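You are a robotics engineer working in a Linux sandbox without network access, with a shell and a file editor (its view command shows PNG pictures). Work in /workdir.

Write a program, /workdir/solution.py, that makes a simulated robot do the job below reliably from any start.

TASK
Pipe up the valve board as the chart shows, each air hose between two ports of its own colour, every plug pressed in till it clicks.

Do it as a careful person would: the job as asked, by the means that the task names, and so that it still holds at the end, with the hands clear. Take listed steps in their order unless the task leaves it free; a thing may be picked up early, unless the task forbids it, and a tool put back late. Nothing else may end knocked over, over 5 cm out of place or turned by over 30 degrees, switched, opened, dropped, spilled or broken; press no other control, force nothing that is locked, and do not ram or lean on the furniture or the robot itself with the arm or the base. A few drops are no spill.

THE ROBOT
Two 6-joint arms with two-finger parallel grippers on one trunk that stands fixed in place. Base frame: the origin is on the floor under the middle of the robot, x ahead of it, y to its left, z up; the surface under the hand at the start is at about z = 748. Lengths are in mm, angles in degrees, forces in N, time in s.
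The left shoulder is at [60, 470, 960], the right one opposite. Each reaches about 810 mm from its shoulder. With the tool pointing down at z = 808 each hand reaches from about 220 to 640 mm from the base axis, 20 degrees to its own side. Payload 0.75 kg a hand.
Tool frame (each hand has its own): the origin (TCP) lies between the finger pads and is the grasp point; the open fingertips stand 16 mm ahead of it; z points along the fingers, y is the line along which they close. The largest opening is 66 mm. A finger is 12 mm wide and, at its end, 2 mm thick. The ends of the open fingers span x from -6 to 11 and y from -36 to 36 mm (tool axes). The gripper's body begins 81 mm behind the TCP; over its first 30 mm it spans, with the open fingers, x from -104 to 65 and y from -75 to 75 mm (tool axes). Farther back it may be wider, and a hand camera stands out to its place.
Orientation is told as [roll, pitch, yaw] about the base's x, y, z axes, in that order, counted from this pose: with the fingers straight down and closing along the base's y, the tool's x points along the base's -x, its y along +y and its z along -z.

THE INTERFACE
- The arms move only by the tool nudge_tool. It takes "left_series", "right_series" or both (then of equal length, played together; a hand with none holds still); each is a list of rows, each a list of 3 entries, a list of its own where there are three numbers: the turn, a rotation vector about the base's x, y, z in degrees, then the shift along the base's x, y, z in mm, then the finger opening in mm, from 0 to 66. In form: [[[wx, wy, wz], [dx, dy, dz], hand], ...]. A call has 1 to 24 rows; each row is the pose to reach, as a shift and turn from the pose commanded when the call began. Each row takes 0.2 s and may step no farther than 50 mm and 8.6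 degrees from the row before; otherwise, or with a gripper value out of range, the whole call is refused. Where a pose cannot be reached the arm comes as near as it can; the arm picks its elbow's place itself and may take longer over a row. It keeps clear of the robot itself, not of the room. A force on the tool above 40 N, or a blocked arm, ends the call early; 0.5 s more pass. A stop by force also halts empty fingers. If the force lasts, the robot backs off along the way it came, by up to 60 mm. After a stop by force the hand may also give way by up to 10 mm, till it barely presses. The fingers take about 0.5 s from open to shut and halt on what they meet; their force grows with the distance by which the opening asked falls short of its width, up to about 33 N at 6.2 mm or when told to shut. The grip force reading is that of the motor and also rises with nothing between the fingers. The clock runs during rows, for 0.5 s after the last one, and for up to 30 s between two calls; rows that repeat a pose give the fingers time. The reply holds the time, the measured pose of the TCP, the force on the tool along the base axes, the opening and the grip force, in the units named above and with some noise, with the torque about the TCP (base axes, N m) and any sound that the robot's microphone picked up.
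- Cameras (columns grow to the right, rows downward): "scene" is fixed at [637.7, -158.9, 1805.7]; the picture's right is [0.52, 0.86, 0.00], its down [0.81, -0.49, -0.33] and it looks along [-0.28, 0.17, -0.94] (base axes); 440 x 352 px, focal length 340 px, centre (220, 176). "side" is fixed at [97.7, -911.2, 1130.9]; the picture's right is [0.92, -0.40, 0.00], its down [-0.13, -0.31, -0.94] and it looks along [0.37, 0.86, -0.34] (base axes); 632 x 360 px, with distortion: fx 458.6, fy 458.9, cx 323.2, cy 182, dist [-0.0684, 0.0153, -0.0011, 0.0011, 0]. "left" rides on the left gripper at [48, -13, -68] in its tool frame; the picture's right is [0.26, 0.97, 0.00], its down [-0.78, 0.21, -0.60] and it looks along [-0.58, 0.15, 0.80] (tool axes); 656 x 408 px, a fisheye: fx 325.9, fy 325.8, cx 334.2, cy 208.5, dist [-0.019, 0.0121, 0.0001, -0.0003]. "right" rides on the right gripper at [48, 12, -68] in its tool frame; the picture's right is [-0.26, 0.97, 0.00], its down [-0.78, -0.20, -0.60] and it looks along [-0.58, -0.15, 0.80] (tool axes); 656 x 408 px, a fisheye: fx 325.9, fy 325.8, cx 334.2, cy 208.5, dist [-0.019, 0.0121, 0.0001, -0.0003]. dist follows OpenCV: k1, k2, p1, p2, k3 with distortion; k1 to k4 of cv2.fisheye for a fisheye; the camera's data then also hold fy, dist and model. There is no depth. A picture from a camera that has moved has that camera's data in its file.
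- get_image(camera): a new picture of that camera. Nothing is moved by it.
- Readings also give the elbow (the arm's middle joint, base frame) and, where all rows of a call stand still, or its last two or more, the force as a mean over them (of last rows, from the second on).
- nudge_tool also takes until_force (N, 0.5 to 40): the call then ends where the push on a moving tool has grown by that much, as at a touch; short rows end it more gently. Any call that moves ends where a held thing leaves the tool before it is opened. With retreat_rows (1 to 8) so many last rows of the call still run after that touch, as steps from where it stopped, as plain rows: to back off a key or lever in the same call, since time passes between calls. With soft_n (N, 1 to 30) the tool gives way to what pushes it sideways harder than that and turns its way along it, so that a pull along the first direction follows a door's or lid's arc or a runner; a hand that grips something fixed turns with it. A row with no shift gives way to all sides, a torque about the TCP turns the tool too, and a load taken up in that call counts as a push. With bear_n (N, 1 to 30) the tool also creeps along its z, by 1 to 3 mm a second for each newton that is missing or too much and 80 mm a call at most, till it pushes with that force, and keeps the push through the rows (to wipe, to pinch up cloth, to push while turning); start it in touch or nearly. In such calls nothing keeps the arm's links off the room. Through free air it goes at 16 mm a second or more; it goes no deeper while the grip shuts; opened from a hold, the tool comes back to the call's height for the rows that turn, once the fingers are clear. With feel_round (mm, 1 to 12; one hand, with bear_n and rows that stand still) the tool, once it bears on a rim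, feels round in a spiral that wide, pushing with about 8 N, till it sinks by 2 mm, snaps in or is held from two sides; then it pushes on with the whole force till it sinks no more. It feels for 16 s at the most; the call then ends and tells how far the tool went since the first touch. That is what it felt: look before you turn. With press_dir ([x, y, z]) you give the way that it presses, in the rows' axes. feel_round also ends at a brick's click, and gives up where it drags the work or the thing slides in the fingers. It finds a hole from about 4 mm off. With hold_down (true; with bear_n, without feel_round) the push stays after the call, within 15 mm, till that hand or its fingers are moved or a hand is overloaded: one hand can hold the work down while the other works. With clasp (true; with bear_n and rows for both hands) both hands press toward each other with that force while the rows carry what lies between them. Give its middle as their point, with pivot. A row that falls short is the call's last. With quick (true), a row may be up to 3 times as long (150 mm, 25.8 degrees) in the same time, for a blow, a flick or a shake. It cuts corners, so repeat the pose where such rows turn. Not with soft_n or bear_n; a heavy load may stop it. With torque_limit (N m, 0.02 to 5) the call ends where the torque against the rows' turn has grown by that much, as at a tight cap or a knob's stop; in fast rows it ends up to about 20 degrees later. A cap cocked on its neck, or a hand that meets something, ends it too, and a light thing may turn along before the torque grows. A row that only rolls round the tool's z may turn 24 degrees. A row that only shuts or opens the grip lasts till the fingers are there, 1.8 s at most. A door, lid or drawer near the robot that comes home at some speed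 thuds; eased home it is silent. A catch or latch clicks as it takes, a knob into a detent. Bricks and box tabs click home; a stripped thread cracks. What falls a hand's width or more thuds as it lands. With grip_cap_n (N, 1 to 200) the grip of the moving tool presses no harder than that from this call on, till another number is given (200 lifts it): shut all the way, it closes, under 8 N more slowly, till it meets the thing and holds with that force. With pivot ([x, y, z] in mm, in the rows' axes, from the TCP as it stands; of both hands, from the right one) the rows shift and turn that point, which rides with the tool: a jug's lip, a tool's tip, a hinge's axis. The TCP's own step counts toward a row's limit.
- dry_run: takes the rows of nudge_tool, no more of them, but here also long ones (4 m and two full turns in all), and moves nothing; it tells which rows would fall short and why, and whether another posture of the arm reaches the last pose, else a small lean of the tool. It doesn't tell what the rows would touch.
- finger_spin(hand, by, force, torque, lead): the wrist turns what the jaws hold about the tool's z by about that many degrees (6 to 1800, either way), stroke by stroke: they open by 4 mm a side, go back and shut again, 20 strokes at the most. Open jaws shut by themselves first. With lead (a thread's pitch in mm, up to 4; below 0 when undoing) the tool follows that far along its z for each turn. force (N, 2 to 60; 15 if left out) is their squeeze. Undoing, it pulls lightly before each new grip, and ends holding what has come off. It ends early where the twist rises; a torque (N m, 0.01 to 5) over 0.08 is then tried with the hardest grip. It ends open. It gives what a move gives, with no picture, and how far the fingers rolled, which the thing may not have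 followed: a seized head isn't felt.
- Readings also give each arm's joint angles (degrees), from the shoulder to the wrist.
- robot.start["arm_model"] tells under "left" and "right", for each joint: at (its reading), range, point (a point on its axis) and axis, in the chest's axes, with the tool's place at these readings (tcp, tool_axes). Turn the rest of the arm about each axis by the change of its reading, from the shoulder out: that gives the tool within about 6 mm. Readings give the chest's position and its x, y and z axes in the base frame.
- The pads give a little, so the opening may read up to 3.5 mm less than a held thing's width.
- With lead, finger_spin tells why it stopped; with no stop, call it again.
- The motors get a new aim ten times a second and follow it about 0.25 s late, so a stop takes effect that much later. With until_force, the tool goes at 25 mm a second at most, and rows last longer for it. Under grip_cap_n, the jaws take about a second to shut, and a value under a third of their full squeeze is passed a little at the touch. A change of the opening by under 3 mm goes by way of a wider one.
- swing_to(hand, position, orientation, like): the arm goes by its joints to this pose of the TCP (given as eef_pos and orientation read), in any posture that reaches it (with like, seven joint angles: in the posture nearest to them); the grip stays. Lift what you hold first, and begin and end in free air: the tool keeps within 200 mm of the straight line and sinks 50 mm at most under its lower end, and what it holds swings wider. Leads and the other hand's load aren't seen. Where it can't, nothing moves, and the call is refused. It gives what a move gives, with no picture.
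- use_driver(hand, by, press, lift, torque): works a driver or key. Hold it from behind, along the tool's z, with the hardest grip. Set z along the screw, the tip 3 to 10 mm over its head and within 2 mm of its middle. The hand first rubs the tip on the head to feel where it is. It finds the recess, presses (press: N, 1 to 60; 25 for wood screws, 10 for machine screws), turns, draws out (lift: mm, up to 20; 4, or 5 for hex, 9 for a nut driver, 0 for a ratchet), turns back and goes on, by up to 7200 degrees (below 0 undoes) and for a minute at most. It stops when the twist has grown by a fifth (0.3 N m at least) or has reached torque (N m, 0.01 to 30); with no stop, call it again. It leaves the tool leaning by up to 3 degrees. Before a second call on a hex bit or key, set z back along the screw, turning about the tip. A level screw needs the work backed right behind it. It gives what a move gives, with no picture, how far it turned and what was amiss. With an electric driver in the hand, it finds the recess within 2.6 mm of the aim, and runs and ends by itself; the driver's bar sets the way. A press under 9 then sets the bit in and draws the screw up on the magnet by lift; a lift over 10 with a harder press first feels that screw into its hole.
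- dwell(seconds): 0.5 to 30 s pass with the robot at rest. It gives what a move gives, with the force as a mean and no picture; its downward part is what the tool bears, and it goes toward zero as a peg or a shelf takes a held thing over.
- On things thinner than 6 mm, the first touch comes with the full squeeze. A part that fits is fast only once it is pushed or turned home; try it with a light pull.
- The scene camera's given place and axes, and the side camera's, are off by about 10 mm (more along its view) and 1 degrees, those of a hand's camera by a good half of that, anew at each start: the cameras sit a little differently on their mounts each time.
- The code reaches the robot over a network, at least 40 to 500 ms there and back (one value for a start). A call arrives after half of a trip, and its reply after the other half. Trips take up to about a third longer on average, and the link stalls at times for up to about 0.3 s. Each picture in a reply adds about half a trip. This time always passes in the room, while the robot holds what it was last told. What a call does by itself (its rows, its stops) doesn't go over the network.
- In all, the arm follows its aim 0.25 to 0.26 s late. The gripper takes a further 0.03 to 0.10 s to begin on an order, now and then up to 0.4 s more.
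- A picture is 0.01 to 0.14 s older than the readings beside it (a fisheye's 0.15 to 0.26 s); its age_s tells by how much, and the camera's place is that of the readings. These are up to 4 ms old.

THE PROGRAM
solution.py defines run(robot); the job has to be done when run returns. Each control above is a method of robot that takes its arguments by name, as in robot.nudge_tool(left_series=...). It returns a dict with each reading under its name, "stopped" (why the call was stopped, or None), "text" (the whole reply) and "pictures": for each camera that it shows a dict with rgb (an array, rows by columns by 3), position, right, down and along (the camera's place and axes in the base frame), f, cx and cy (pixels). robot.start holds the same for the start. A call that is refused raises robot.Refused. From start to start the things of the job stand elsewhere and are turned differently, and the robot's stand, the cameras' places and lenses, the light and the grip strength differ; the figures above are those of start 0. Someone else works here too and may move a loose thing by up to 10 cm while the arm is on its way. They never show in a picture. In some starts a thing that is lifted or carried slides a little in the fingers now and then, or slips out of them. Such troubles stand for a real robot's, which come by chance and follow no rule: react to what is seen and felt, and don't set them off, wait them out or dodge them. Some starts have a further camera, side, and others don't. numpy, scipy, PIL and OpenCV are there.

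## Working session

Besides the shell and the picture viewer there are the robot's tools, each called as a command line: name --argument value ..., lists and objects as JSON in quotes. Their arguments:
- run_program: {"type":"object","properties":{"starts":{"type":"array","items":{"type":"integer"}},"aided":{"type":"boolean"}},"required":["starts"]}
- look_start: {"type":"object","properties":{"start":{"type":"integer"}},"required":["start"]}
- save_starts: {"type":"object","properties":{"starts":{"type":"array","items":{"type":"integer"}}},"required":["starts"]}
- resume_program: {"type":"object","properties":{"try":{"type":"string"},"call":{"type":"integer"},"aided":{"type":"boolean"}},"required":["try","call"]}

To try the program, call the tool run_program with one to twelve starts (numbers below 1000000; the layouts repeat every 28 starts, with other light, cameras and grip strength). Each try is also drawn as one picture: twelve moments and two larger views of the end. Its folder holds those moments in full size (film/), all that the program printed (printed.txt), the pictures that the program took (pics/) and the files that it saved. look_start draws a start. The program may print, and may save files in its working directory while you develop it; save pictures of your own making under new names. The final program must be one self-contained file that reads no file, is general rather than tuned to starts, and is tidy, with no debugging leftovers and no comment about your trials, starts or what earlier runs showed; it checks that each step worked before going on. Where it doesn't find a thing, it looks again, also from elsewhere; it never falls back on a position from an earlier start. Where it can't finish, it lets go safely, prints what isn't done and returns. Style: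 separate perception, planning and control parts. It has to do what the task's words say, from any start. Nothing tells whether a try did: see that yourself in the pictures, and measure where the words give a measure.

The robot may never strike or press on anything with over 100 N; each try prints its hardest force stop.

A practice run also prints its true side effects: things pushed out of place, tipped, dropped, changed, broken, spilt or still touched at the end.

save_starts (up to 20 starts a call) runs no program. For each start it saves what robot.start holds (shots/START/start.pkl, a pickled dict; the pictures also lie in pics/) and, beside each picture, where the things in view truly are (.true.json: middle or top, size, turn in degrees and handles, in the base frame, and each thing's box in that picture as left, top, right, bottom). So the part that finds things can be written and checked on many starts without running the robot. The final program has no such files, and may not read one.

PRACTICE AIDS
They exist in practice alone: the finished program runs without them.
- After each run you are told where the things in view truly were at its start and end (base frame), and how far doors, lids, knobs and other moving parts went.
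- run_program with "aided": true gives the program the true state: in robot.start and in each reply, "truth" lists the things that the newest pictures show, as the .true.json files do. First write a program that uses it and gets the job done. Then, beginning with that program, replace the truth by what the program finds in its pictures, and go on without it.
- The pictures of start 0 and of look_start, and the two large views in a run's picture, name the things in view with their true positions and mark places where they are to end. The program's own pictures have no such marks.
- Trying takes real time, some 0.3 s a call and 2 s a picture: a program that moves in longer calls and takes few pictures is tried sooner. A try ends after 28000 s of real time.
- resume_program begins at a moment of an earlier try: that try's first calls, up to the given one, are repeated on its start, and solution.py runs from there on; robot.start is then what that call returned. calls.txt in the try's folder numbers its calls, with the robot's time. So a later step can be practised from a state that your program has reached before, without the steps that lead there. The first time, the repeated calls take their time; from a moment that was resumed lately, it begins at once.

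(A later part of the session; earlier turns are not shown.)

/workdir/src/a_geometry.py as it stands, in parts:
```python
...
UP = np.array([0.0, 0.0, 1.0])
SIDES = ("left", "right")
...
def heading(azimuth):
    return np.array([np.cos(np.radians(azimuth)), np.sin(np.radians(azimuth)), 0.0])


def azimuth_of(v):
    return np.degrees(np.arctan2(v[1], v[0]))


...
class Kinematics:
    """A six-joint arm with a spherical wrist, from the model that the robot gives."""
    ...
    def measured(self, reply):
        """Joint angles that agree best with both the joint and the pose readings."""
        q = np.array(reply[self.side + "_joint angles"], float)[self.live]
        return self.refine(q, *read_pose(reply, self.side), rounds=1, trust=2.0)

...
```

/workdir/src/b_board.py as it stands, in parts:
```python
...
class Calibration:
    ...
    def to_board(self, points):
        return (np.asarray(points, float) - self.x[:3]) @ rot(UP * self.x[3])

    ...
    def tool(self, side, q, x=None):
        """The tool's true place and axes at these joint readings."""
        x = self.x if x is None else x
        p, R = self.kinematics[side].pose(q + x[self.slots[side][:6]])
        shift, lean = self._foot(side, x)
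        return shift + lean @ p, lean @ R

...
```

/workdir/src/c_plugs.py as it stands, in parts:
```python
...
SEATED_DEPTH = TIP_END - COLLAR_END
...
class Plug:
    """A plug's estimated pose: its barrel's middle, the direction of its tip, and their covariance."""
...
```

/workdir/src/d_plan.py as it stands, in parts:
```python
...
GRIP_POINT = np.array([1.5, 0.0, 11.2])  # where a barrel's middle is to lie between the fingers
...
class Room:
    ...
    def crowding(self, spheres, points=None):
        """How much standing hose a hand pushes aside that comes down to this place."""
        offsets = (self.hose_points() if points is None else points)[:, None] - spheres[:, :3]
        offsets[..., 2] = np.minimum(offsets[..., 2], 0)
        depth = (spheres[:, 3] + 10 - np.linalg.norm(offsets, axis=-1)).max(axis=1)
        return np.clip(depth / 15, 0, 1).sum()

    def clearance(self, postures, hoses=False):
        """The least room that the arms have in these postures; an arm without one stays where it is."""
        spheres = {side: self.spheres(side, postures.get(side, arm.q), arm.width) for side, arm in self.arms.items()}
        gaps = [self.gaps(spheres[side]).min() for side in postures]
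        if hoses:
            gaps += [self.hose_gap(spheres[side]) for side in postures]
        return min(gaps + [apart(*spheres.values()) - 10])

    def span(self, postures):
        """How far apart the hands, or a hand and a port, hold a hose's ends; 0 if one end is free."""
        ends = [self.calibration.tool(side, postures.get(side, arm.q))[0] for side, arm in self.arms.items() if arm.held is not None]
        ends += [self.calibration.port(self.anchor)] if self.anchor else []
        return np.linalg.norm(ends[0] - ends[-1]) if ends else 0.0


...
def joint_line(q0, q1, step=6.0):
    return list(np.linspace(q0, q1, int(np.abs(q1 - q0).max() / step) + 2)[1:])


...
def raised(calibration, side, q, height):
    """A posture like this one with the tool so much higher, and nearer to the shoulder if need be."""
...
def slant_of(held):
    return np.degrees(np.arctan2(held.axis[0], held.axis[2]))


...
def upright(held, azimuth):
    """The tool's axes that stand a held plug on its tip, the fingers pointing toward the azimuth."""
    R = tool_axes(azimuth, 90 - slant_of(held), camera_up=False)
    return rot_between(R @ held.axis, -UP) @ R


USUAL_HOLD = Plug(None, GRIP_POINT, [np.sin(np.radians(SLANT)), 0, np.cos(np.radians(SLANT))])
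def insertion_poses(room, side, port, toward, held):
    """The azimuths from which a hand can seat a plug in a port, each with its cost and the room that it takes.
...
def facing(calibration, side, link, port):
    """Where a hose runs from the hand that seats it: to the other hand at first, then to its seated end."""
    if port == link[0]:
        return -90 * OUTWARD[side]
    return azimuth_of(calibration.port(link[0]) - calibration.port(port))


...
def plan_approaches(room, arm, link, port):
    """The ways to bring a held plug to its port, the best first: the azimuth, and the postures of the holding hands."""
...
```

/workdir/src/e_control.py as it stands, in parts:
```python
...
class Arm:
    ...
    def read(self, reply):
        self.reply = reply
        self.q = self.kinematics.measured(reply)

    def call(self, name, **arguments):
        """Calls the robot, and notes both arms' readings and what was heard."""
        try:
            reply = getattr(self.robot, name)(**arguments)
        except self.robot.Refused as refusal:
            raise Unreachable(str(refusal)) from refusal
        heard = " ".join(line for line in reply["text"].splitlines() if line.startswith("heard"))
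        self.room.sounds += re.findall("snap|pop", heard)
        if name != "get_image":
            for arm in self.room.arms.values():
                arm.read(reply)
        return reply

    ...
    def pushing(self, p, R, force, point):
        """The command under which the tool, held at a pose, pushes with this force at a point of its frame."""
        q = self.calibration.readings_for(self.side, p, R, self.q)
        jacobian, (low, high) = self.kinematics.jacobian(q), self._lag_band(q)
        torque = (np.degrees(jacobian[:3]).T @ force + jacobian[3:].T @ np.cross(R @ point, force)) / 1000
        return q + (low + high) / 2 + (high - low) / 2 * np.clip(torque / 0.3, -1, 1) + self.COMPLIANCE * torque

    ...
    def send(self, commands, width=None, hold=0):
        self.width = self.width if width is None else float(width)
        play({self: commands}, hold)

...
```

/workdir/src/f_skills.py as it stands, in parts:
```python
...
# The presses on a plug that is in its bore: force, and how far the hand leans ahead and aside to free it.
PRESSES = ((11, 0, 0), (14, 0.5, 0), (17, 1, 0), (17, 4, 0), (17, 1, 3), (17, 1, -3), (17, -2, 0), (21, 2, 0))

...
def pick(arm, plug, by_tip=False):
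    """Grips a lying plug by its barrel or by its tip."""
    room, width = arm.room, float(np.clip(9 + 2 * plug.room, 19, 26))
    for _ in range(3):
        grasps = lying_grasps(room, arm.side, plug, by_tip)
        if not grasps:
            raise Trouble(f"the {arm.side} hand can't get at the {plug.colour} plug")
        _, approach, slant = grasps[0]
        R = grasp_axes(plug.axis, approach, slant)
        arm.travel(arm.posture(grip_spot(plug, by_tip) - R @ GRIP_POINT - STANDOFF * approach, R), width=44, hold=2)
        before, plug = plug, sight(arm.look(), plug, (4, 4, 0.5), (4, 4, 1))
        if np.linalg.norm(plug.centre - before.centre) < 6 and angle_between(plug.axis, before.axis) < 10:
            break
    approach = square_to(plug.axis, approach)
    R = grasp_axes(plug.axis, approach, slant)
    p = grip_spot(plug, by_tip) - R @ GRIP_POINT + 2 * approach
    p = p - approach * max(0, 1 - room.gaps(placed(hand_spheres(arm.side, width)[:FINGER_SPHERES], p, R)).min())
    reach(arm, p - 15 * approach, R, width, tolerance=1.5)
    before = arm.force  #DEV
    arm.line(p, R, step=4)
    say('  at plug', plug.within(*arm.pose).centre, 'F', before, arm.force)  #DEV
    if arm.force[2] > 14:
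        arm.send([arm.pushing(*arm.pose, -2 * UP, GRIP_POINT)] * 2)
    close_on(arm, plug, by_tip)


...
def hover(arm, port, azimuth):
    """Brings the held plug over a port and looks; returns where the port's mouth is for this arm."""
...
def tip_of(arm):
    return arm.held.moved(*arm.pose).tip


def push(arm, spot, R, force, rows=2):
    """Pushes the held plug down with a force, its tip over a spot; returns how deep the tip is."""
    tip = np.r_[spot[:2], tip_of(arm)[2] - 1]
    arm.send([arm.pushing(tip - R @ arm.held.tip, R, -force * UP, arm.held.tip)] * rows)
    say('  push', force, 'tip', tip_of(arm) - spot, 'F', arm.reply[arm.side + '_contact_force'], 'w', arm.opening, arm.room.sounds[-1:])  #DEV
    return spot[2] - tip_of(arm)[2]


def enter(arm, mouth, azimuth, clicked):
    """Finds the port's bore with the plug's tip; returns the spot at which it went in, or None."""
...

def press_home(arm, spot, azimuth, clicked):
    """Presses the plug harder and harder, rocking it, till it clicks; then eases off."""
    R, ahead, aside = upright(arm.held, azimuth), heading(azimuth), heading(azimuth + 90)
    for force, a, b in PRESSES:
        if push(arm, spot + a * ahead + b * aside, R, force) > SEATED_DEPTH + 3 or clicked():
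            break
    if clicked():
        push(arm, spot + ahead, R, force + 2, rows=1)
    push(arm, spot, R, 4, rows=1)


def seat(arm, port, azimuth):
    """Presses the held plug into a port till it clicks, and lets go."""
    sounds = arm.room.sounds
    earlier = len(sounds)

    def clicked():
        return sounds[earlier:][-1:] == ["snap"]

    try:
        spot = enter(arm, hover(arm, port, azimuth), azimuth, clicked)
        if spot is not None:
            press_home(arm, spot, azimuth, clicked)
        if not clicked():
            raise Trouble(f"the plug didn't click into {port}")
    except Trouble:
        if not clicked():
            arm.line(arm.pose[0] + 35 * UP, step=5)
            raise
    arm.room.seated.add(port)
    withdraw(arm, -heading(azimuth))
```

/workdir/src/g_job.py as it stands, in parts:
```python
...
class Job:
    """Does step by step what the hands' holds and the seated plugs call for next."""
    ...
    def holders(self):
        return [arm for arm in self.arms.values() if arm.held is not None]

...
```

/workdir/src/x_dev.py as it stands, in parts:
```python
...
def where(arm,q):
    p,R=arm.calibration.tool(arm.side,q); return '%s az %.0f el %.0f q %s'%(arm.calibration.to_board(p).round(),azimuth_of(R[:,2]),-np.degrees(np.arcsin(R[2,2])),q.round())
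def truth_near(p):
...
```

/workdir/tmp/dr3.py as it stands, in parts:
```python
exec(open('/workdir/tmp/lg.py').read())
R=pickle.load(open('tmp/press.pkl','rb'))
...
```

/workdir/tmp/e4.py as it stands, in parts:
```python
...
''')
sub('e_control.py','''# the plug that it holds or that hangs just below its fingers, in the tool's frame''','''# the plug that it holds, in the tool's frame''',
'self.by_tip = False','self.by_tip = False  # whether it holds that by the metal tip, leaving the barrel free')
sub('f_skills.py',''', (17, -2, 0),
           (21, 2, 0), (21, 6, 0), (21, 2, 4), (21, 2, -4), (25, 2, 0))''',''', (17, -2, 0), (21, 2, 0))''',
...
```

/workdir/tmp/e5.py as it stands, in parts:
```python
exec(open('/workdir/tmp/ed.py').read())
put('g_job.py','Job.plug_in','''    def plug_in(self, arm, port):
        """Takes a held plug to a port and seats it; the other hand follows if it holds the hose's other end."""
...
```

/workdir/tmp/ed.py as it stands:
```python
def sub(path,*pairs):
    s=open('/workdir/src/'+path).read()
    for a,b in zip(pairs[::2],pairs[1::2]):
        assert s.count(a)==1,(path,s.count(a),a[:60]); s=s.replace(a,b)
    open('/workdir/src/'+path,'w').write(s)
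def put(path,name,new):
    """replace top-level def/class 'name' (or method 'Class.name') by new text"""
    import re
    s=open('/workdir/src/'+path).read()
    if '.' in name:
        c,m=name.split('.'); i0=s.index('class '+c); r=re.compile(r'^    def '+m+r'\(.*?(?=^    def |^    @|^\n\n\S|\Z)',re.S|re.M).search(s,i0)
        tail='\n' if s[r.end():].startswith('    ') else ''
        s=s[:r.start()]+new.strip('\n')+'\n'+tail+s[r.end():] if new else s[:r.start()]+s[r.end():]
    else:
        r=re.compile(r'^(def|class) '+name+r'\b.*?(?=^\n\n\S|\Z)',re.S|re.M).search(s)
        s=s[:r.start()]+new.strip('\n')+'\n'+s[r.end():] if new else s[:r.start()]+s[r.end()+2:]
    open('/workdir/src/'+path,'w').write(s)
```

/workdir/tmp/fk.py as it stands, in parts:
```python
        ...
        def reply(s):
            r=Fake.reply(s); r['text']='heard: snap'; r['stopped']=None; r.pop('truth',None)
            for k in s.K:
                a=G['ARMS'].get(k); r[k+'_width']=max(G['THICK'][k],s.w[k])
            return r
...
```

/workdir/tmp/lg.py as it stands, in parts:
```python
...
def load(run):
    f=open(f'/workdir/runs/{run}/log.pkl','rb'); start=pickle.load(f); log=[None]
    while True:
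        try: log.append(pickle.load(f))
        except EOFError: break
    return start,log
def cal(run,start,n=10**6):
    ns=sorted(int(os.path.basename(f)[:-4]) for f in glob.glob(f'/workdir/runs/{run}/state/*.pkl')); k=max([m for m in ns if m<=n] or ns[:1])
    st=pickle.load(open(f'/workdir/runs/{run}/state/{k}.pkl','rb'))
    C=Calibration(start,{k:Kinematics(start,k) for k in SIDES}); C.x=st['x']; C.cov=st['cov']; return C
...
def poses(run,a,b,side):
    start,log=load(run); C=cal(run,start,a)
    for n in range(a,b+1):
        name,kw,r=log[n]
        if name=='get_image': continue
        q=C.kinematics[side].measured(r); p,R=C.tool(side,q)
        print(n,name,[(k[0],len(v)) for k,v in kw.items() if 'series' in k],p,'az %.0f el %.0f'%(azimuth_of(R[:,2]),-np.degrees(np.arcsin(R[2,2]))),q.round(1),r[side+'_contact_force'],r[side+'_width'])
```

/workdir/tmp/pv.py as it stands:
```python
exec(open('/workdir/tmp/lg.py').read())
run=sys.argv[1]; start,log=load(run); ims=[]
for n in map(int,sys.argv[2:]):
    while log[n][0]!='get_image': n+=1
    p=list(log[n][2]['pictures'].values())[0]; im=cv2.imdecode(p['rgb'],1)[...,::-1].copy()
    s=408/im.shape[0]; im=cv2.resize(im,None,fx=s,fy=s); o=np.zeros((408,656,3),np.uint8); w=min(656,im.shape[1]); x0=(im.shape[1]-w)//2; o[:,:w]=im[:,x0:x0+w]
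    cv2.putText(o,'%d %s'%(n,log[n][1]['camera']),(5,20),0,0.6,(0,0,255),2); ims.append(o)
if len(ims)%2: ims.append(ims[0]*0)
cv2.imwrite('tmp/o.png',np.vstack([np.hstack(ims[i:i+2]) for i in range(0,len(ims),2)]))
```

```bash
cd /workdir && cat > tmp/e6.py <<'E'
exec(open('/workdir/tmp/ed.py').read())
sub('e_control.py','''        """The command under which the tool, held at a pose, pushes with this force at a point of its frame."""''',
'''        """The command that takes the tool toward a nearby pose while it pushes with this force at a point of its frame."""''',
'''np.clip(torque / 0.3, -1, 1) + self.COMPLIANCE''','''np.clip((q - self.q) / 0.1, -1, 1) + self.COMPLIANCE''')
put('f_skills.py','push','''def push(arm, spot, R, force, rows=2, sink=2.0):
    """Pushes the held plug down with a force and sideways toward a spot; returns how deep its tip is."""
    aim = np.r_[spot[:2], tip_of(arm)[2] - sink]
    sideways = np.clip(1.5 * (aim - tip_of(arm)), -4, 4) * [1, 1, 0]
    arm.send([arm.pushing(aim - R @ arm.held.tip, R, sideways - force * UP, arm.held.tip)] * rows)
    say('  push', force, 'tip', tip_of(arm) - spot, 'F', arm.reply[arm.side + '_contact_force'], 'w', arm.opening, arm.room.sounds[-1:])  #DEV
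    return spot[2] - tip_of(arm)[2]
''')
put('f_skills.py','press_home','''def press_home(arm, spot, azimuth, clicked):
    """Presses the plug harder and harder, rocking it, till it clicks; then eases off."""
    R, ahead, aside = upright(arm.held, azimuth), heading(azimuth), heading(azimuth + 90)
    for force, a, b in PRESSES:
        if clicked() or push(arm, spot + a * ahead + b * aside, R, force) > SEATED_DEPTH + 3:
            break
    if clicked():
        push(arm, spot, R, force + 2, rows=1)
    push(arm, spot, R, 2, rows=1, sink=0)
''')
sub('f_skills.py','''PRESSES = ((11, 0, 0), (14, 0.5, 0), (17, 1, 0), (17, 4, 0), (17, 1, 3), (17, 1, -3), (17, -2, 0), (21, 2, 0))''',
'''PRESSES = ((10, 0, 0), (12, 0, 0), (15, 0, 0), (15, 2.5, 0), (15, 0, 2), (15, 0, -2), (15, -2.5, 0), (20, 0.5, 0))''',
'''        spot = enter(arm, hover(arm, port, azimuth), azimuth, clicked)
        if spot is not None:
            press_home(arm, spot, azimuth, clicked)
''','''        mouth = hover(arm, port, azimuth)
        spot = enter(arm, mouth, azimuth, clicked)
        if spot is not None:
            press_home(arm, (spot + mouth) / 2, azimuth, clicked)
''',
'''        arm.send([arm.pushing(*arm.pose, -2 * UP, GRIP_POINT)] * 2)''','''        arm.send([arm.pushing(*arm.pose, -2 * UP, GRIP_POINT)] * 2)''')
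E
python3 tmp/e6.py; cat > tmp/rm.py <<'E'
exec(open('/workdir/tmp/lg.py').read())
for f in('e_control.py','f_skills.py','g_job.py'): exec(compile(open('/workdir/src/'+f).read(),f,'exec'))
def say(*a): print(*a)
def where(arm,q):
    p,R=arm.calibration.tool(arm.side,q); return '%s az %.0f el %.0f q %s'%(arm.calibration.to_board(p).round(),azimuth_of(R[:,2]),-np.degrees(np.arcsin(R[2,2])),q.round())
class Stub:
    def __init__(s,start): s.start=start
def rebuild(run,n,after=False):
    start,log=load(run); ns=sorted(int(os.path.basename(f)[:-4]) for f in glob.glob(f'/workdir/runs/{run}/state/*.pkl'))
    k=min(m for m in ns if m>=n) if after else max(m for m in ns if m<=n)
    st=pickle.load(open(f'/workdir/runs/{run}/state/{k}.pkl','rb'))
    job=Job(Stub(start)); job.calibration.x=st['x']; job.calibration.cov=st['cov']; room=job.room
    room.seated=st['seated']; room.arches=st['arches']; room.chart=st['chart']; job.links=st['links']; job.link=st['link']; job.hands=st['hands']
    room.anchor=job.link[0] if job.link and job.link[0] in room.seated else None
    last=next(x[2] for x in log[n:0:-1] if x[0]!='get_image')
    for side,a in job.arms.items():
        a.read(last); d=st['arms'][side]; a.width=d['width']; a.by_tip=d['by_tip']; a.held=d['held'] and Plug(d['held']['colour'],d['held']['centre'],d['held']['axis'],d['held']['cov'])
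    return job,room,log
def explain(room,goals):
    sides=list(goals); q0=np.array([room.arms[s].q for s in sides]); q1=np.array(list(goals.values()))
    for s in sides: print(' from',where(room.arms[s],room.arms[s].q),'\n to  ',where(room.arms[s],goals[s]))
    for h in (0,50,110):
        a,b=(np.array([raised(room.calibration,s,j,h) if h else j for s,j in zip(sides,q)]) for q in (q0,q1))
        path=[dict(zip(sides,q)) for u,v in ((q0,a),(a,b),(b,q1)) for q in joint_line(u,v)][::2]
        print(h,'span',[round(room.span(q)) for q in path],'\n  clear',[round(room.clearance(q)) for q in path])
E
cat > tmp/t21.py <<'E'
exec(open('/workdir/tmp/rm.py').read())
for run,n in (('013_start7',681),('013_start15',614),('013_start14',107)):
    job,room,log=rebuild(run,n); arm=job.holders[0]; port=job.link[1]; print(run,port,arm.held.centre,slant_of(arm.held))
    print([(a,round(c,1),round(room.crowding(s),1)) for a,c,s in insertion_poses(room,arm.side,port,facing(job.calibration,arm.side,job.link,port),arm.held)])
    az,goals=next(plan_approaches(room,arm,job.link,port)); explain(room,goals)
E
python3 tmp/t21.py
```

```text
013_start7 REGULATOR [ 6.18 -0.55  6.14] 56.205424109706144
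[(80, np.float64(10.4), np.float64(11.0)), (120, np.float64(10.8), np.float64(40.0)), (130, np.float64(13.3), np.float64(49.7))]
  entry [np.float64(5.9), np.float64(2.4), np.float64(0.8), np.float64(1.9), np.float64(1.3)]
 from [-216.   79.  149.] az 16 el 55 q [ 72.  30.  76. -33.  60.  70.] 
 to   [-206.   64.   69.] az 79 el 34 q [  53.   28.  109.  117.   24. -136.]
0 span [268, 270, 276, 285, 295, 304, 312, 318, 321, 322, 319, 313, 304, 292, 279, 264, 249, 234, 228] 
  clear [107, 94, 91, 96, 97, 100, 103, 98, 91, 84, 79, 74, 70, 67, 66, 62, 51, 40, 35]
50 span [282, 296, 296, 299, 304, 311, 317, 321, 323, 322, 318, 312, 302, 290, 276, 261, 247, 237, 228] 
  clear [128, 141, 130, 125, 126, 128, 129, 131, 132, 130, 125, 119, 110, 102, 94, 87, 75, 54, 35]
110 span [288, 341, 332, 328, 327, 328, 330, 331, 331, 328, 322, 313, 301, 288, 273, 259, 245, 233] 
  clear [139, 204, 188, 177, 170, 167, 166, 163, 161, 157, 153, 149, 143, 130, 113, 92, 68, 45]
013_start15 REGULATOR [3.84 0.79 3.65] 51.00733524975381
[(80, np.float64(15.8), np.float64(9.0))]
  entry [np.float64(5.8), np.float64(3.7), np.float64(0.7), np.float64(1.9), np.float64(1.9)]
 from [-218.   73.  145.] az 14 el 55 q [ 73.  30.  77. -35.  58.  71.] 
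 to   [-204.   65.   65.] az 79 el 39 q [  55.   28.  106.   99.   18. -118.]
0 span [268, 270, 275, 283, 291, 298, 304, 307, 307, 305, 299, 291, 280, 267, 253, 238, 225] 
  clear [104, 92, 89, 93, 94, 96, 98, 96, 88, 82, 77, 73, 71, 66, 56, 46, 37]
50 span [282, 296, 294, 295, 298, 302, 305, 306, 304, 300, 293, 283, 271, 258, 244, 236, 228] 
  clear [125, 139, 127, 121, 120, 122, 121, 120, 117, 112, 106, 99, 92, 87, 74, 62, 45]
110 span [288, 341, 330, 324, 320, 319, 318, 316, 313, 307, 299, 289, 277, 264, 252, 240, 229] 
  clear [136, 202, 186, 174, 165, 160, 156, 154, 151, 146, 140, 133, 124, 106, 89, 68, 46]
013_start14 DOOR A [ 0.27  0.49 12.66] 55.46382050137911
[(-140, np.float64(5.0), np.float64(0.0)), (-130, np.float64(3.9), np.float64(0.0)), (-120, np.float64(3.0), np.float64(0.0)), (-110, np.float64(2.2), np.float64(0.0)), (-100, np.float64(1.5), np.float64(0.0)), (-90, np.float64(1.0), np.float64(0.0)), (-80, np.float64(0.5), np.float64(0.0)), (-70, np.float64(3.3), np.float64(0.0)), (-60, np.float64(7.2), np.float64(0.0)), (-40, np.float64(11.4), np.float64(0.0)), (-30, np.float64(6.6), np.float64(0.0)), (-20, np.float64(5.4), np.float64(0.0)), (20, np.float64(6.1), np.float64(0.0)), (30, np.float64(4.1), np.float64(0.0)), (40, np.float64(5.2), np.float64(0.0)), (50, np.float64(6.3), np.float64(0.0))]
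  entry [np.float64(0.0), np.float64(-0.7), np.float64(-1.3), np.float64(-2.0), np.float64(-2.7)]
 from [-173.  147.  147.] az -40 el 55 q [ 55.   8. 110. -18.  29.  26.] 
 to   [-131.  232.   67.] az -80 el 35 q [  23.   21.  123.   90.   44. -135.]
0 span [271, 270, 271, 275, 279, 282, 285, 287, 286, 285, 282, 279, 276, 275, 275] 
  clear [98, 82, 70, 63, 61, 60, 61, 61, 61, 61, 61, 65, 73, 74, 76]
50 span [284, 298, 294, 292, 292, 293, 293, 293, 293, 292, 290, 290, 290, 284, 275] 
  clear [123, 138, 122, 109, 100, 93, 89, 86, 85, 86, 90, 98, 105, 95, 76]
110 span [283, 320, 338, 330, 324, 321, 319, 317, 316, 316, 316, 317, 320, 295, 279] 
  clear [125, 180, 197, 180, 166, 156, 148, 143, 140, 141, 144, 150, 158, 119, 87]
```

```bash
cd /workdir && cat > tmp/t22.py <<'E'
exec(open('/workdir/tmp/rm.py').read())
job,room,log=rebuild('013_start7',681); arm=job.holders[0]
ax=USUAL_HOLD.axis; ap=np.array([-ax[2],0,ax[0]])
for s in (0,3,-3):
  for d in (0,2,4,6,8):
    held=Plug('red',GRIP_POINT-d*ap+s*ax,ax)
    print(s,d,held.centre,' '.join('%d:%.0f+%.0f'%(a,c,room.crowding(sp)) for a,c,sp in insertion_poses(room,'right','REGULATOR',facing(job.calibration,'right',job.link,'REGULATOR'),held)))
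for d in (0,4):
    held=Plug('red',GRIP_POINT-d*ap,ax)
    print('left',d,' '.join('%d:%.0f+%.0f'%(a,c,room.crowding(sp)) for a,c,sp in insertion_poses(room,'left','REGULATOR',facing(job.calibration,'right',job.link,'REGULATOR'),held)))
import re
H=[]
for f in glob.glob('runs/01[23]_start*/log.txt'):
    L=open(f).read().split('\n'); kind=None
    for i,l in enumerate(L):
        if ' grasp ' in l: kind='air'
        if 'at plug' in l: kind='table'
        if 'closed' in l and ' hold ' in L[i+1]:
            m=re.search(r'hold \[(.*?)\] \[(.*?)\]',L[i+1]); c=np.array(m[1].split(),float); sl=float(m[2].split()[0])
            H.append((kind=='air',(c-GRIP_POINT)@ax,-(c-GRIP_POINT)@ap,sl))
H=np.array(H)
for k in (0,1):
    v=H[H[:,0]==k]; print(k,len(v),np.percentile(v[:,1:],[2,16,50,84,98],axis=0).T)
E
python3 tmp/t22.py
```

```text
0 0 [ 1.5  0.  11.2] 10:4+0 20:3+0 30:2+0 40:3+0 50:11+2 80:10+16 120:8+41 130:10+50 140:12+76
0 2 [2.65 0.   9.56] 20:4+0 30:3+0 40:4+0 50:12+2 80:10+14 120:9+41 130:11+51 140:13+76
0 4 [3.79 0.   7.92] 30:4+0 40:5+0 50:12+3 80:10+13 120:10+41 130:11+51 140:14+75
0 6 [4.94 0.   6.29] 50:14+3 80:10+11 120:10+40 130:13+51
0 8 [6.09 0.   4.65] 80:10+10 120:12+40
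3 0 [ 3.96  0.   12.92] -10:4+0 0:4+0 10:3+0 20:3+0 30:2+0 40:2+0 50:10+2 80:9+14 120:8+41 130:9+49 140:11+73
3 2 [ 5.1   0.   11.28] -10:4+0 0:4+0 10:4+0 20:4+0 30:3+0 40:4+0 50:10+2 80:10+12 120:8+40 130:9+49 140:13+72
3 4 [6.25 0.   9.64] -10:4+0 0:4+0 30:4+0 40:5+0 50:12+2 80:10+11 120:8+40 130:11+49 140:14+71
3 6 [7.4  0.   8.01] -10:4+0 0:4+0 50:14+3 80:10+10 120:10+40 130:13+48
3 8 [8.55 0.   6.37] -10:3+0 0:3+0 80:10+9 120:12+39
-3 0 [-0.96  0.    9.48] 40:5+0 50:13+2 80:10+18 120:8+43 130:12+52 140:14+80
-3 2 [0.19 0.   7.84] 80:10+16 120:10+43 130:13+53
-3 4 [1.34 0.   6.2 ] 80:10+14
-3 6 [2.48 0.   4.56] 80:11+13
-3 8 [3.63 0.   2.93] 80:12+11
left 0 -120:14+4 -110:12+1 -100:10+0 -90:7+0 -80:11+0 -70:15+0 10:4+0 20:3+0 30:2+0 40:2+0 50:2+2
left 4 -140:18+20 -130:15+10 -120:13+5 -110:10+1 -100:7+0 -90:7+0 -80:9+0 -70:13+0 -50:16+0 -40:11+0 30:4+0 40:4+0 50:3+3
0 121 [[-2.73 -0.93 -0.26  0.58  1.44]
 [-4.64 -2.3  -1.44 -0.26  0.38]
 [52.5  53.9  54.94 55.86 57.93]]
1 113 [[-2.41 -0.92  0.16  1.43  2.12]
 [ 2.02  3.34  4.55  6.46  7.85]
 [50.86 53.15 54.7  56.85 58.77]]
```

```bash
cd /workdir && W=140 tmp/L 013_start25 136 262 'lying|choice|reach miss|push|entry' | head -70
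```

```text
[136 271s] choice 1.6 ('2B', 'DOOR B') right [374.54 -342.78 748.77]
[136 271s] choice 6.1 ('2B', 'DOOR B') right [574.75 -372.34 748.04]
[136 271s] choice 6.9 ('2B', 'DOOR B') left [471.39 171.15 749.31]
[136 271s] LINK ('2B', 'DOOR B') ('right', 'left') right [374.54 -342.78 748.77]
[138 279s] sight [376.14 -342.59 747.84] [-0. 1. 0.03] moved [1.6 0.19 -0.93] score 0.73 truth ([2.9, 2.6, -2.1], 90)
[140 282s] reach miss [0.84 -0.15 -1.44] [0.59 -0.25 0.24]
[141 284s] at plug [1.45 1.43 11.88] F [-8.3 1.3 6.4] [-7.8 0.5 6.]
[142 285s] closed 12.7 32.7
[143 285s] hold [0.99 -0.14 12.85] [54.4 -0.87] tip [23.76 -0.39 29.15] score 0.45 w 12.7
[149 304s] dangling [482.4 -450.28 1111.88] score 0.59 rel [100.04 -15.67 -167.27] camera [333.1 -91.63 1148.52]
[149 304s] snared 0
[150 308s] TROUBLE there is no clear way
[154 312s] TEXT ['stopped in row 4 (left hand): the force on the tool passed its limit at 40 N (the readings are from after the stop); the c
[159 333s] TROUBLE there is no clear way
[168 346s] hanging [436.96 -140.78 1049.74] [-0.16 -0.18 -0.97] score 0.42 rel [100.54 -11.87 -166.31] truth ([-6.5, 19.4, 3.0], 14)
[170 350s] sight [428.43 -125.41 1053.36] [-0.24 -0.05 -0.97] moved [-7.53 13.67 3.43] score 0.44 truth ([2.7, 2.8, -0.6], 14)
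[171 350s] sight [428.45 -125.52 1053.48] [-0.23 -0.04 -0.97] moved [0.02 -0.11 0.12] score 0.44 truth ([2.6, 2.9, -0.7], 14)
[171 350s] grasp -79.64233964979276 2.3771004508182747 toward -95.83942952347243
[173 353s] sight [428.55 -125.16 1053.46] [-0.23 -0.03 -0.97] moved [0.1 0.36 -0.01] score 0.58 truth ([2.6, 2.4, -0.7], 14)
[175 356s] reach miss [-1.5 0.77 6.22] [0.28 0.3 -5.25]
[177 357s] sight [428.6 -126.32 1053.03] [-0.26 0.03 -0.97] moved [0.05 -1.16 -0.43] score 0.27 truth ([2.7, 3.0, -0.3], 14)
[177 357s] TROUBLE the left arm can't go straight there
[190 389s] hanging [433.56 -145.67 1049.96] [-0.17 -0.05 -0.98] score 0.62 rel [96.87 -16.14 -168.82] truth ([-4.0, 15.1, 1.9], 13)
[192 392s] sight [427.08 -133.18 1051.4] [-0.22 0.01 -0.97] moved [-7.11 13.72 1.74] score 0.60 truth ([2.9, 2.1, -0.6], 13)
[193 392s] sight [427.1 -133.09 1051.14] [-0.22 0. -0.98] moved [0.03 0.1 -0.27] score 0.58 truth ([2.9, 2.1, -0.4], 13)
[193 392s] grasp -71.15047971022008 3.058611611528212 toward -100.10588841218929
[195 394s] sight [427.72 -134.02 1050.66] [-0.24 0.01 -0.97] moved [0.62 -0.93 -0.48] score 0.67 truth ([2.4, 4.0, -0.9], 13)
[197 398s] reach miss [-1.48 -0.15 6.71] [-0.97 0.42 8.]
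[199 399s] sight [427.48 -132.87 1048.98] [-0.24 0.01 -0.97] moved [-0.24 1.15 -1.68] score 0.46 truth ([2.7, 2.7, -1.2], 13)
[201 401s] reach miss [-1.28 1.51 14.94] [0.31 -1.63 1.23]
[203 402s] sight [427.54 -132.13 1048.41] [-0.26 0.03 -0.97] moved [0.06 0.74 -0.57] score 0.30 truth ([2.8, 2.9, -0.7], 13)
[203 402s] TROUBLE the left arm can't go straight there
[228 454s] lying blue [459.31 -389.55 750.01] 96 score 0.72 17.0 0.68
[228 454s] lying yellow [574.38 -372.71 748.96] 66 score 0.68 2.5 0.5
[228 454s] lying yellow [532.77 -358.99 748.99] 64 score 0.66 17.0 0.71
[228 454s] lying yellow [311.03 -374.93 747.65] 116 score 0.66 17.0 0.0
[228 454s] lying yellow [411.12 -348.82 749.34] 93 score 0.65 17.0 0.75
[230 468s] choice 1.8 ('2B', 'DOOR B') right [311.03 -374.93 747.65]
[230 468s] choice 6.9 ('2B', 'DOOR B') left [471.39 171.15 749.31]
[230 468s] choice 7.0 ('2B', 'DOOR B') left [516.53 163.68 748.53]
[230 468s] LINK ('2B', 'DOOR B') ('right', 'left') right [311.03 -374.93 747.65]
[232 474s] sight [311.02 -375.17 747.66] [-0.43 0.9 0.] moved [-0.01 -0.24 0.02] score 0.65 truth ([4.8, 2.0, -1.7], 90)
[234 478s] reach miss [4.64 -0.43 -6.85] [3.32 -0.64 -3.16]
[235 479s] at plug [-4.7 3.7 14.81] F [-7.2 0.1 5.2] [-6.9 0. 6.3]
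[236 481s] closed 9.6 32.7
[237 481s] hold [-5.34 0.71 15.59] [54.52 1.92] tip [17.46 1.26 31.84] score 0.21 w 9.6
[238 482s] TEXT ['stopped in row 3 (right hand): the held thing left the tool; the commanded pose is now the measured one']
[240 484s] TROUBLE the right hand lost its hold
[260 513s] lying yellow [471.71 171.89 749.81] -98 score 0.74 2.5 0.0
[260 513s] lying yellow [518.64 163.15 747.51] -96 score 0.73 2.5 0.0
[260 513s] lying blue [434.54 188.49 749.62] -21 score 0.69 5.5 0.82
[260 513s] lying blue [425.84 168.16 748.83] -45 score 0.68 5.5 0.82
[260 513s] lying red [278.89 139.43 751.65] -133 score 0.58 3.5 0.35
[260 513s] lying red [296.52 128.2 746.91] -99 score 0.53 3.5 0.71
```

```bash
cd /workdir && python3 - <<'E'
exec(open('/workdir/tmp/rm.py').read())
poses('013_start25',147,160,'left'); poses('013_start25',147,152,'right'); poses('013_start25',172,177,'left'); poses('013_start25',231,236,'right')
E
python3 tmp/pv.py 013_start25 149 151 152 160 161 177
```

```text
147 nudge_tool [('r', 16)] [ 298.16  379.4  1036.76] az -41 el 70 [ 12.9 -31.3 125.6   9.9  69.6 -27.9] [3.0, -0.8, -1.2] 65.6
148 nudge_tool [('l', 21)] [ 382.2  -170.51 1161.45] az -70 el 22 [ 60.1  44.1  25.8  13.   44.2 -12.1] [-12.3, 22.4, -9.7] 65.6
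150 nudge_tool [('r', 14)] [ 382.45 -171.16 1161.65] az -70 el 22 [ 60.1  44.3  25.4  13.   44.1 -12. ] [-10.4, 17.9, -6.1] 65.6
153 nudge_tool [('l', 3)] [ 369.4  -178.45 1160.69] az -71 el 22 [ 61.3  44.8  24.5  13.1  44.6 -12.2] [-13.7, 14.2, -6.5] 22.4
154 nudge_tool [('l', 4)] [ 360.37 -161.73 1159.58] az -72 el 23 [ 61.3  36.5  39.4  14.7  39.4 -14.5] [0.1, -1.4, 1.6] 21.5
155 nudge_tool [('r', 18)] [ 360.38 -161.79 1159.35] az -72 el 23 [ 61.3  36.5  39.5  14.8  39.3 -14.5] [2.1, -4.5, 3.6] 21.5
156 nudge_tool [('r', 18)] [ 360.48 -161.81 1159.16] az -72 el 23 [ 61.3  36.5  39.5  14.9  39.3 -14.5] [1.8, -3.2, 2.3] 21.5
157 nudge_tool [('r', 17)] [ 360.64 -161.87 1159.21] az -72 el 23 [ 61.2  36.5  39.5  14.9  39.2 -14.5] [0.3, -2.5, 1.2] 21.5
158 nudge_tool [('r', 16)] [ 360.62 -161.84 1159.1 ] az -72 el 23 [ 61.2  36.5  39.6  14.9  39.2 -14.5] [0.5, -1.6, 1.2] 21.5
159 nudge_tool [('r', 14)] [ 360.5  -161.93 1159.09] az -72 el 23 [ 61.3  36.5  39.6  14.9  39.2 -14.6] [1.4, -1.2, 1.1] 21.6
147 nudge_tool [('r', 16)] [ 382.79 -434.7  1277.47] az 46 el 53 [-11.6 -11.9  67.3  31.5  98.9 -42.9] [2.4, -0.8, -6.0] 12.7
148 nudge_tool [('l', 21)] [ 382.36 -434.61 1279.15] az 45 el 53 [-11.5 -12.   67.1  31.4  98.9 -42.8] [2.3, -1.4, -1.6] 12.7
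150 nudge_tool [('r', 14)] [ 342.14 -133.55 1214.91] az 44 el 53 [53.  -3.6 72.2 -5.2 73.   8.7] [1.4, -3.4, 3.1] 12.7
172 nudge_tool [('l', 10)] [ 420.9   -72.67 1055.16] az -89 el 34 [ 45.7  35.1  55.5  45.7  53.5 -42. ] [-16.4, 16.6, -6.8] 50.3
174 nudge_tool [('l', 7)] [ 431.09 -121.47 1054.74] az -89 el 35 [ 48.4  52.8  22.5  37.2  63.8 -27.6] [-17.4, 18.5, -5.5] 35.9
175 nudge_tool [('l', 2)] [ 429.31 -121.   1066.21] az -89 el 35 [ 48.6  53.   20.1  36.3  65.1 -26.3] [15.2, -14.8, 1.7] 35.9
176 nudge_tool [('l', 1)] [ 429.2  -120.88 1066.42] az -89 el 35 [ 48.6  52.9  20.2  36.3  65.1 -26.3] [14.8, -14.5, 1.5] 35.9
231 nudge_tool [('r', 21)] [ 310.   -382.19  811.65] az 114 el 55 [ -3.   16.  132.9  38.4  53.9  33.5] [2.8, 0.1, 5.9] 44.0
233 nudge_tool [('r', 6)] [ 309.5  -381.8   778.36] az 113 el 55 [ -2.8  22.  133.4  41.7  48.2  28.7] [-6.8, -0.8, 6.1] 25.7
234 nudge_tool [('r', 2)] [ 310.83 -381.59  774.67] az 114 el 55 [ -2.7  23.  132.9  41.8  48.   28.2] [-7.2, 0.1, 5.2] 25.7
235 nudge_tool [('r', 5)] [ 309.38 -380.98  762.45] az 114 el 55 [ -2.6  25.2 133.   43.4  46.1  26.3] [-6.9, 0.0, 6.3] 25.7
236 nudge_tool [('r', 4)] [ 310.29 -380.63  763.05] az 113 el 55 [ -2.6  25.2 132.9  43.4  46.2  26.4] [-5.7, -0.9, 10.2] 9.6
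```

View /workdir/tmp/o.png

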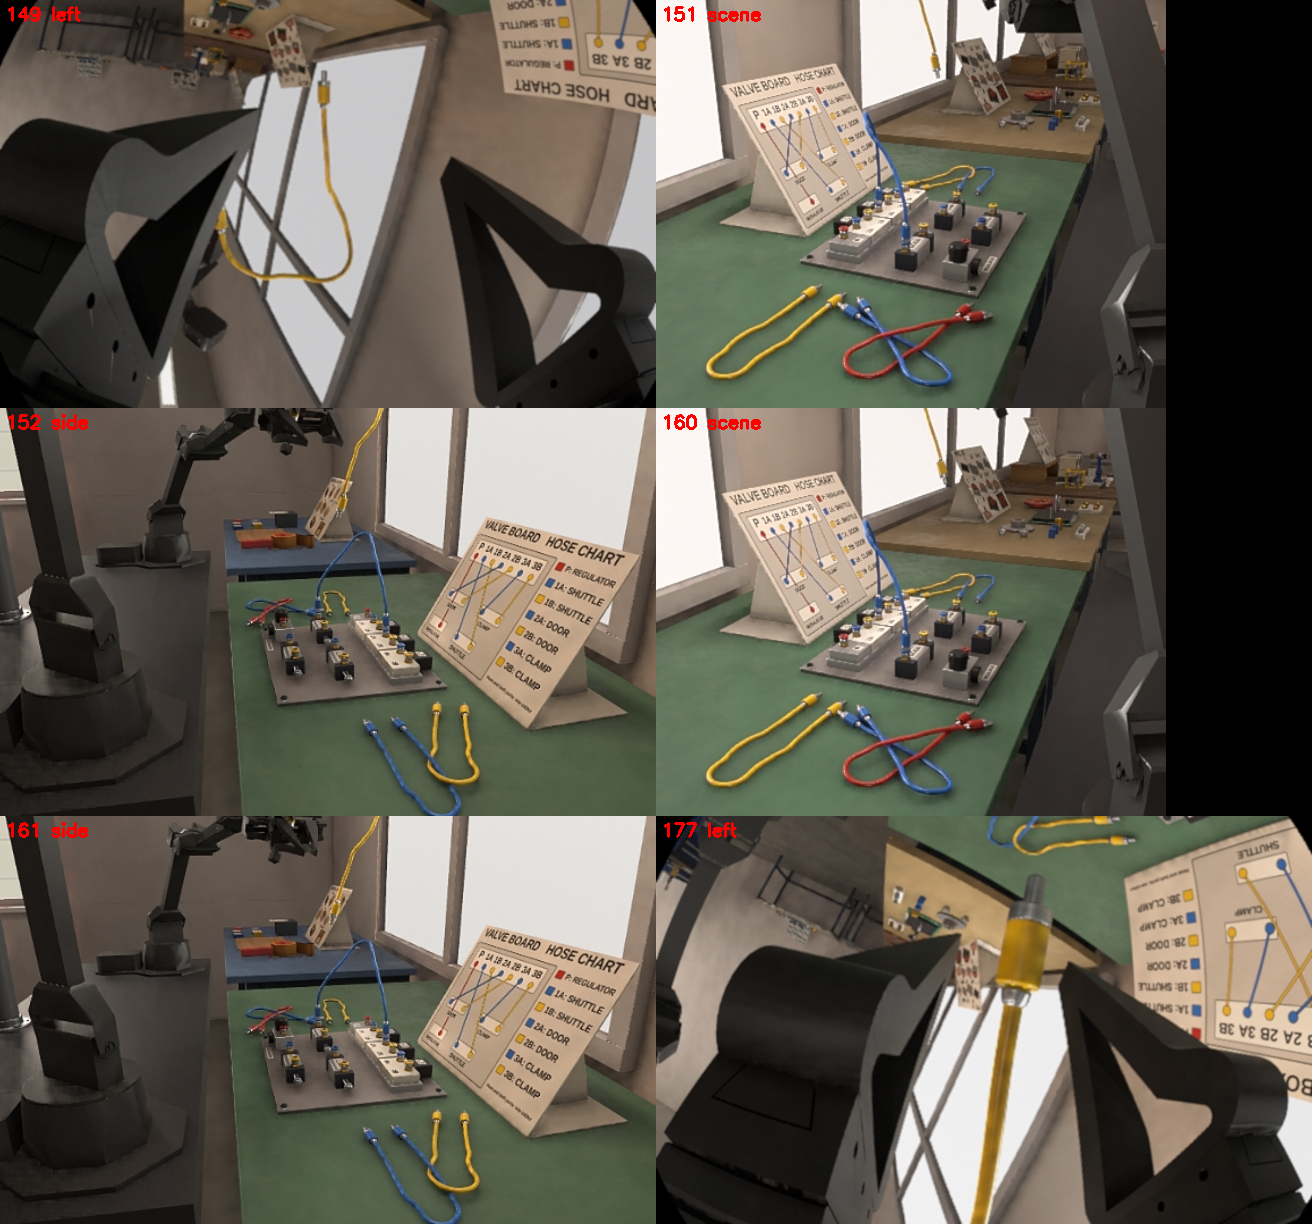

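```bash
cd /workdir && python3 - <<'E'
exec(open('/workdir/tmp/rm.py').read())
start,log=load('013_start25'); print([j['range'] for j in (start['arm_model']['right']['joints'] if 'joints' in start['arm_model']['right'] else start['arm_model']['right'])] if True else 0)
print([l for l in log[234][2]['text'].split('\n') if not l.startswith(('left','chest'))])
import re
M=[]
for run in sorted(glob.glob('runs/013_start*')):
    run=os.path.basename(run); start,log=load(run); K={s:Kinematics(start,s) for s in SIDES}
    for n,a,b in re.findall(r'\[(\d+) \d+s\]\s+reach miss \[(.*?)\] \[(.*?)\]',open(f'runs/{run}/log.txt').read()):
        n=int(n); side=[k for k in log[n][1] if 'series' in k][0][:-7]; q=K[side].measured(log[n][2])
        M.append((q[2],q[4],np.linalg.norm(np.array(a.split(),float)),np.linalg.norm(np.array(b.split(),float))))
M=np.array(M)
for lo,hi in ((0,25),(25,35),(35,50),(50,100),(100,120),(120,128),(128,140)):
    s=(M[:,0]>lo)&(M[:,0]<=hi); print(lo,hi,s.sum(),np.percentile(M[s,2],[50,90,100]) if s.any() else '',np.percentile(M[s,3],[50,90,100]) if s.any() else '')
E
grep -n "def allows" -A5 src/a_geometry.py; W=150 tmp/L 013_start25 425 545 'lying|choice|reach miss|sight|entry|goal' | head -48
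```

```text
216:    def allows(self, q, margin=0.0):
217-        return bool(np.all(q > self.limits[:, 0] + margin) and np.all(q < self.limits[:, 1] - margin))
[425 840s] TROUBLE there is no clear way
[439 874s] hanging [429.79 -128.44 1043.54] [-0.26 -0.03 -0.96] score 0.63 rel [91.74 2.67 -175.93] truth ([3.6, 2.7, -0.9], 13)
[441 876s] sight [430.86 -128.39 1043.09] [-0.28 -0.01 -0.96] moved [0.82 0.46 -0.35] score 0.79 truth ([2.7, 2.5, -0.4], 13)
[442 876s] sight [430.59 -128.23 1042.78] [-0.29 -0.01 -0.96] moved [-0.27 0.17 -0.31] score 0.73 truth ([3.0, 2.3, -0.2], 13)
[442 876s] grasp -68.93189996948587 2.7534003442050095 toward -88.59965745587297
[444 880s] sight [430.34 -127.89 1043.42] [-0.27 0.01 -0.96] moved [-0.24 0.33 0.64] score 0.67 truth ([3.1, 1.8, -0.7], 13)
[445 882s] reach miss [0.12 -0.28 0.74] [0.12 -0.28 0.74]
[447 883s] sight [430.53 -128.18 1043.66] [-0.27 0. -0.96] moved [0.19 -0.28 0.25] score 0.59 truth ([2.9, 2.1, -1.0], 13)
[448 885s] closed 11.1 33.1
[449 885s] hold [3.16 -0.19 7.56] [53.7 -0.99] tip [25.73 -0.48 24.13] score 0.42 w 11.1
[450 889s] entry [(0.0), (-0.7), (-1.3), (-2.0), (-2.7)]
[450 889s] SEAT right 3A 90
[450 889s] goal right [1. -177. 67.] az 91 el 33 q [3. 38. 89. 64. 67. -120.]
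[450 889s] goal left [-139. -9. 205.] az -30 el 35 q [68. 40. 57. -46. 47. 62.]
[453 899s] hold [1.57 0.22 10.53] [55.84 -0.34] tip [24.74 0.13 26.25] score 0.28 w 12.0
[453 899s] hover 3A 90 ports ['CLAMP A', 'REGULATOR', 'SHUTTLE A'] local [0.56 -0.55 -1.] q [12.5 41.57 86.6 68.66 60.28 -116.82]
[455 902s] reach miss [2.21 -0.44 -4.8] [1.68 -0.26 -3.19]
[456 904s] try -1.7 0.0 tip [-0.56 1.07 5.03]
[457 906s] TROUBLE the plug didn't click into 3A
[460 912s] entry [(0.0), (-0.7), (-1.3), (-2.0), (-2.7)]
[460 912s] entry [(0.0), (-0.7), (-1.3), (-2.0), (-2.7)]
[460 912s] SEAT right 3A 80
[460 912s] goal right [-14. -175. 67.] az 80 el 34 q [4. 32. 102. 71. 56. -122.]
[460 912s] goal left [-146. -22. 205.] az -25 el 35 q [71. 45. 47. -47. 55. 64.]
[463 922s] hold [2.03 0.57 9.87] [58.14 1.83] tip [25.81 1.04 24.65] score 0.18 w 12.0
[463 922s] hover 3A 80 ports ['P', '3A', 'CLAMP A', 'REGULATOR'] local [0.28 -0.57 -0.69] q [13.71 37.24 95.11 76.22 50.7 -118.8]
[465 925s] reach miss [2.33 0.46 -5.76] [0.88 -0.22 -3.7]
[466 927s] try -1.7 0.0 tip [-0.8 1.46 5.5]
[467 929s] TROUBLE the plug didn't click into 3A
[479 950s] hanging [344.5 34.98 989.16] [-0.32 0.17 -0.93] score 0.37 rel [4.08 -92.74 -223.7] truth ([2.4, -48.5, -5.8], 16)
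[484 958s] hanging [338.74 51.88 1029.5] [-0.22 0.26 -0.94] score 0.33 rel [-0.96 -78.06 -228.64] truth ([-7.8, -16.2, 1.0], 19)
[486 960s] sight [326.6 38.35 1032.54] [-0.3 0.2 -0.93] moved [-12.53 -13.74 3.16] score 0.65 truth ([1.1, 2.9, -1.1], 20)
[487 960s] sight [325.23 37.15 1032.88] [-0.33 0.17 -0.93] moved [-1.37 -1.21 0.34] score 0.63 truth ([2.7, 4.3, -1.5], 20)
[489 963s] sight [325.02 37.01 1032.85] [-0.33 0.17 -0.93] moved [-0.21 -0.14 -0.03] score 0.64 truth ([3.0, 4.4, -1.5], 20)
[489 963s] grasp 5.090182806642381 2.351789072608832 toward -0.4265233541596065
[491 966s] sight [325.93 38.72 1032.39] [-0.32 0.19 -0.93] moved [0.9 1.72 -0.46] score 0.45 truth ([2.0, 2.6, -1.0], 20)
[493 970s] reach miss [2.64 -0.67 -5.93] [1.11 -0.6 0.88]
[495 970s] sight [326.21 38.41 1032.24] [-0.29 0.21 -0.93] moved [0.28 -0.31 -0.15] score 0.51 truth ([1.4, 2.7, -0.8], 20)
[496 972s] closed 12.1 32.9
[497 972s] hold [2.01 0.28 9.09] [55.49 -2.15] tip [25.07 -0.31 24.95] score 0.33 w 12.1
[498 979s] entry [(0.0), (-0.7), (-1.3), (-2.0), (-2.7)]
[498 979s] SEAT right 3A 90
[498 979s] goal right [1. -174. 67.] az 91 el 35 q [4. 38. 89. 62. 66. -118.]
[498 979s] goal left [-139. -9. 205.] az -30 el 35 q [68. 40. 57. -46. 47. 62.]
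[501 988s] hold [2.86 0.1 7.58] [54.53 1.02] tip [25.66 0.39 23.82] score 0.27 w 12.0
[501 988s] hover 3A 90 ports ['P', 'CLAMP A', 'REGULATOR', 'SHUTTLE A'] local [0.54 -0.51 -0.7] q [13. 41.62 85.61 67.23 60.25 -114.42]
[503 991s] reach miss [2.38 0.14 -5.3] [0.87 -0.45 -1.95]
[504 993s] try -1.7 0.0 tip [-0.9 1.49 4.34]Traceback (most recent call last):
  File "<stdin>", line 2, in <module>
TypeError: string indices must be integers, not 'str'
```

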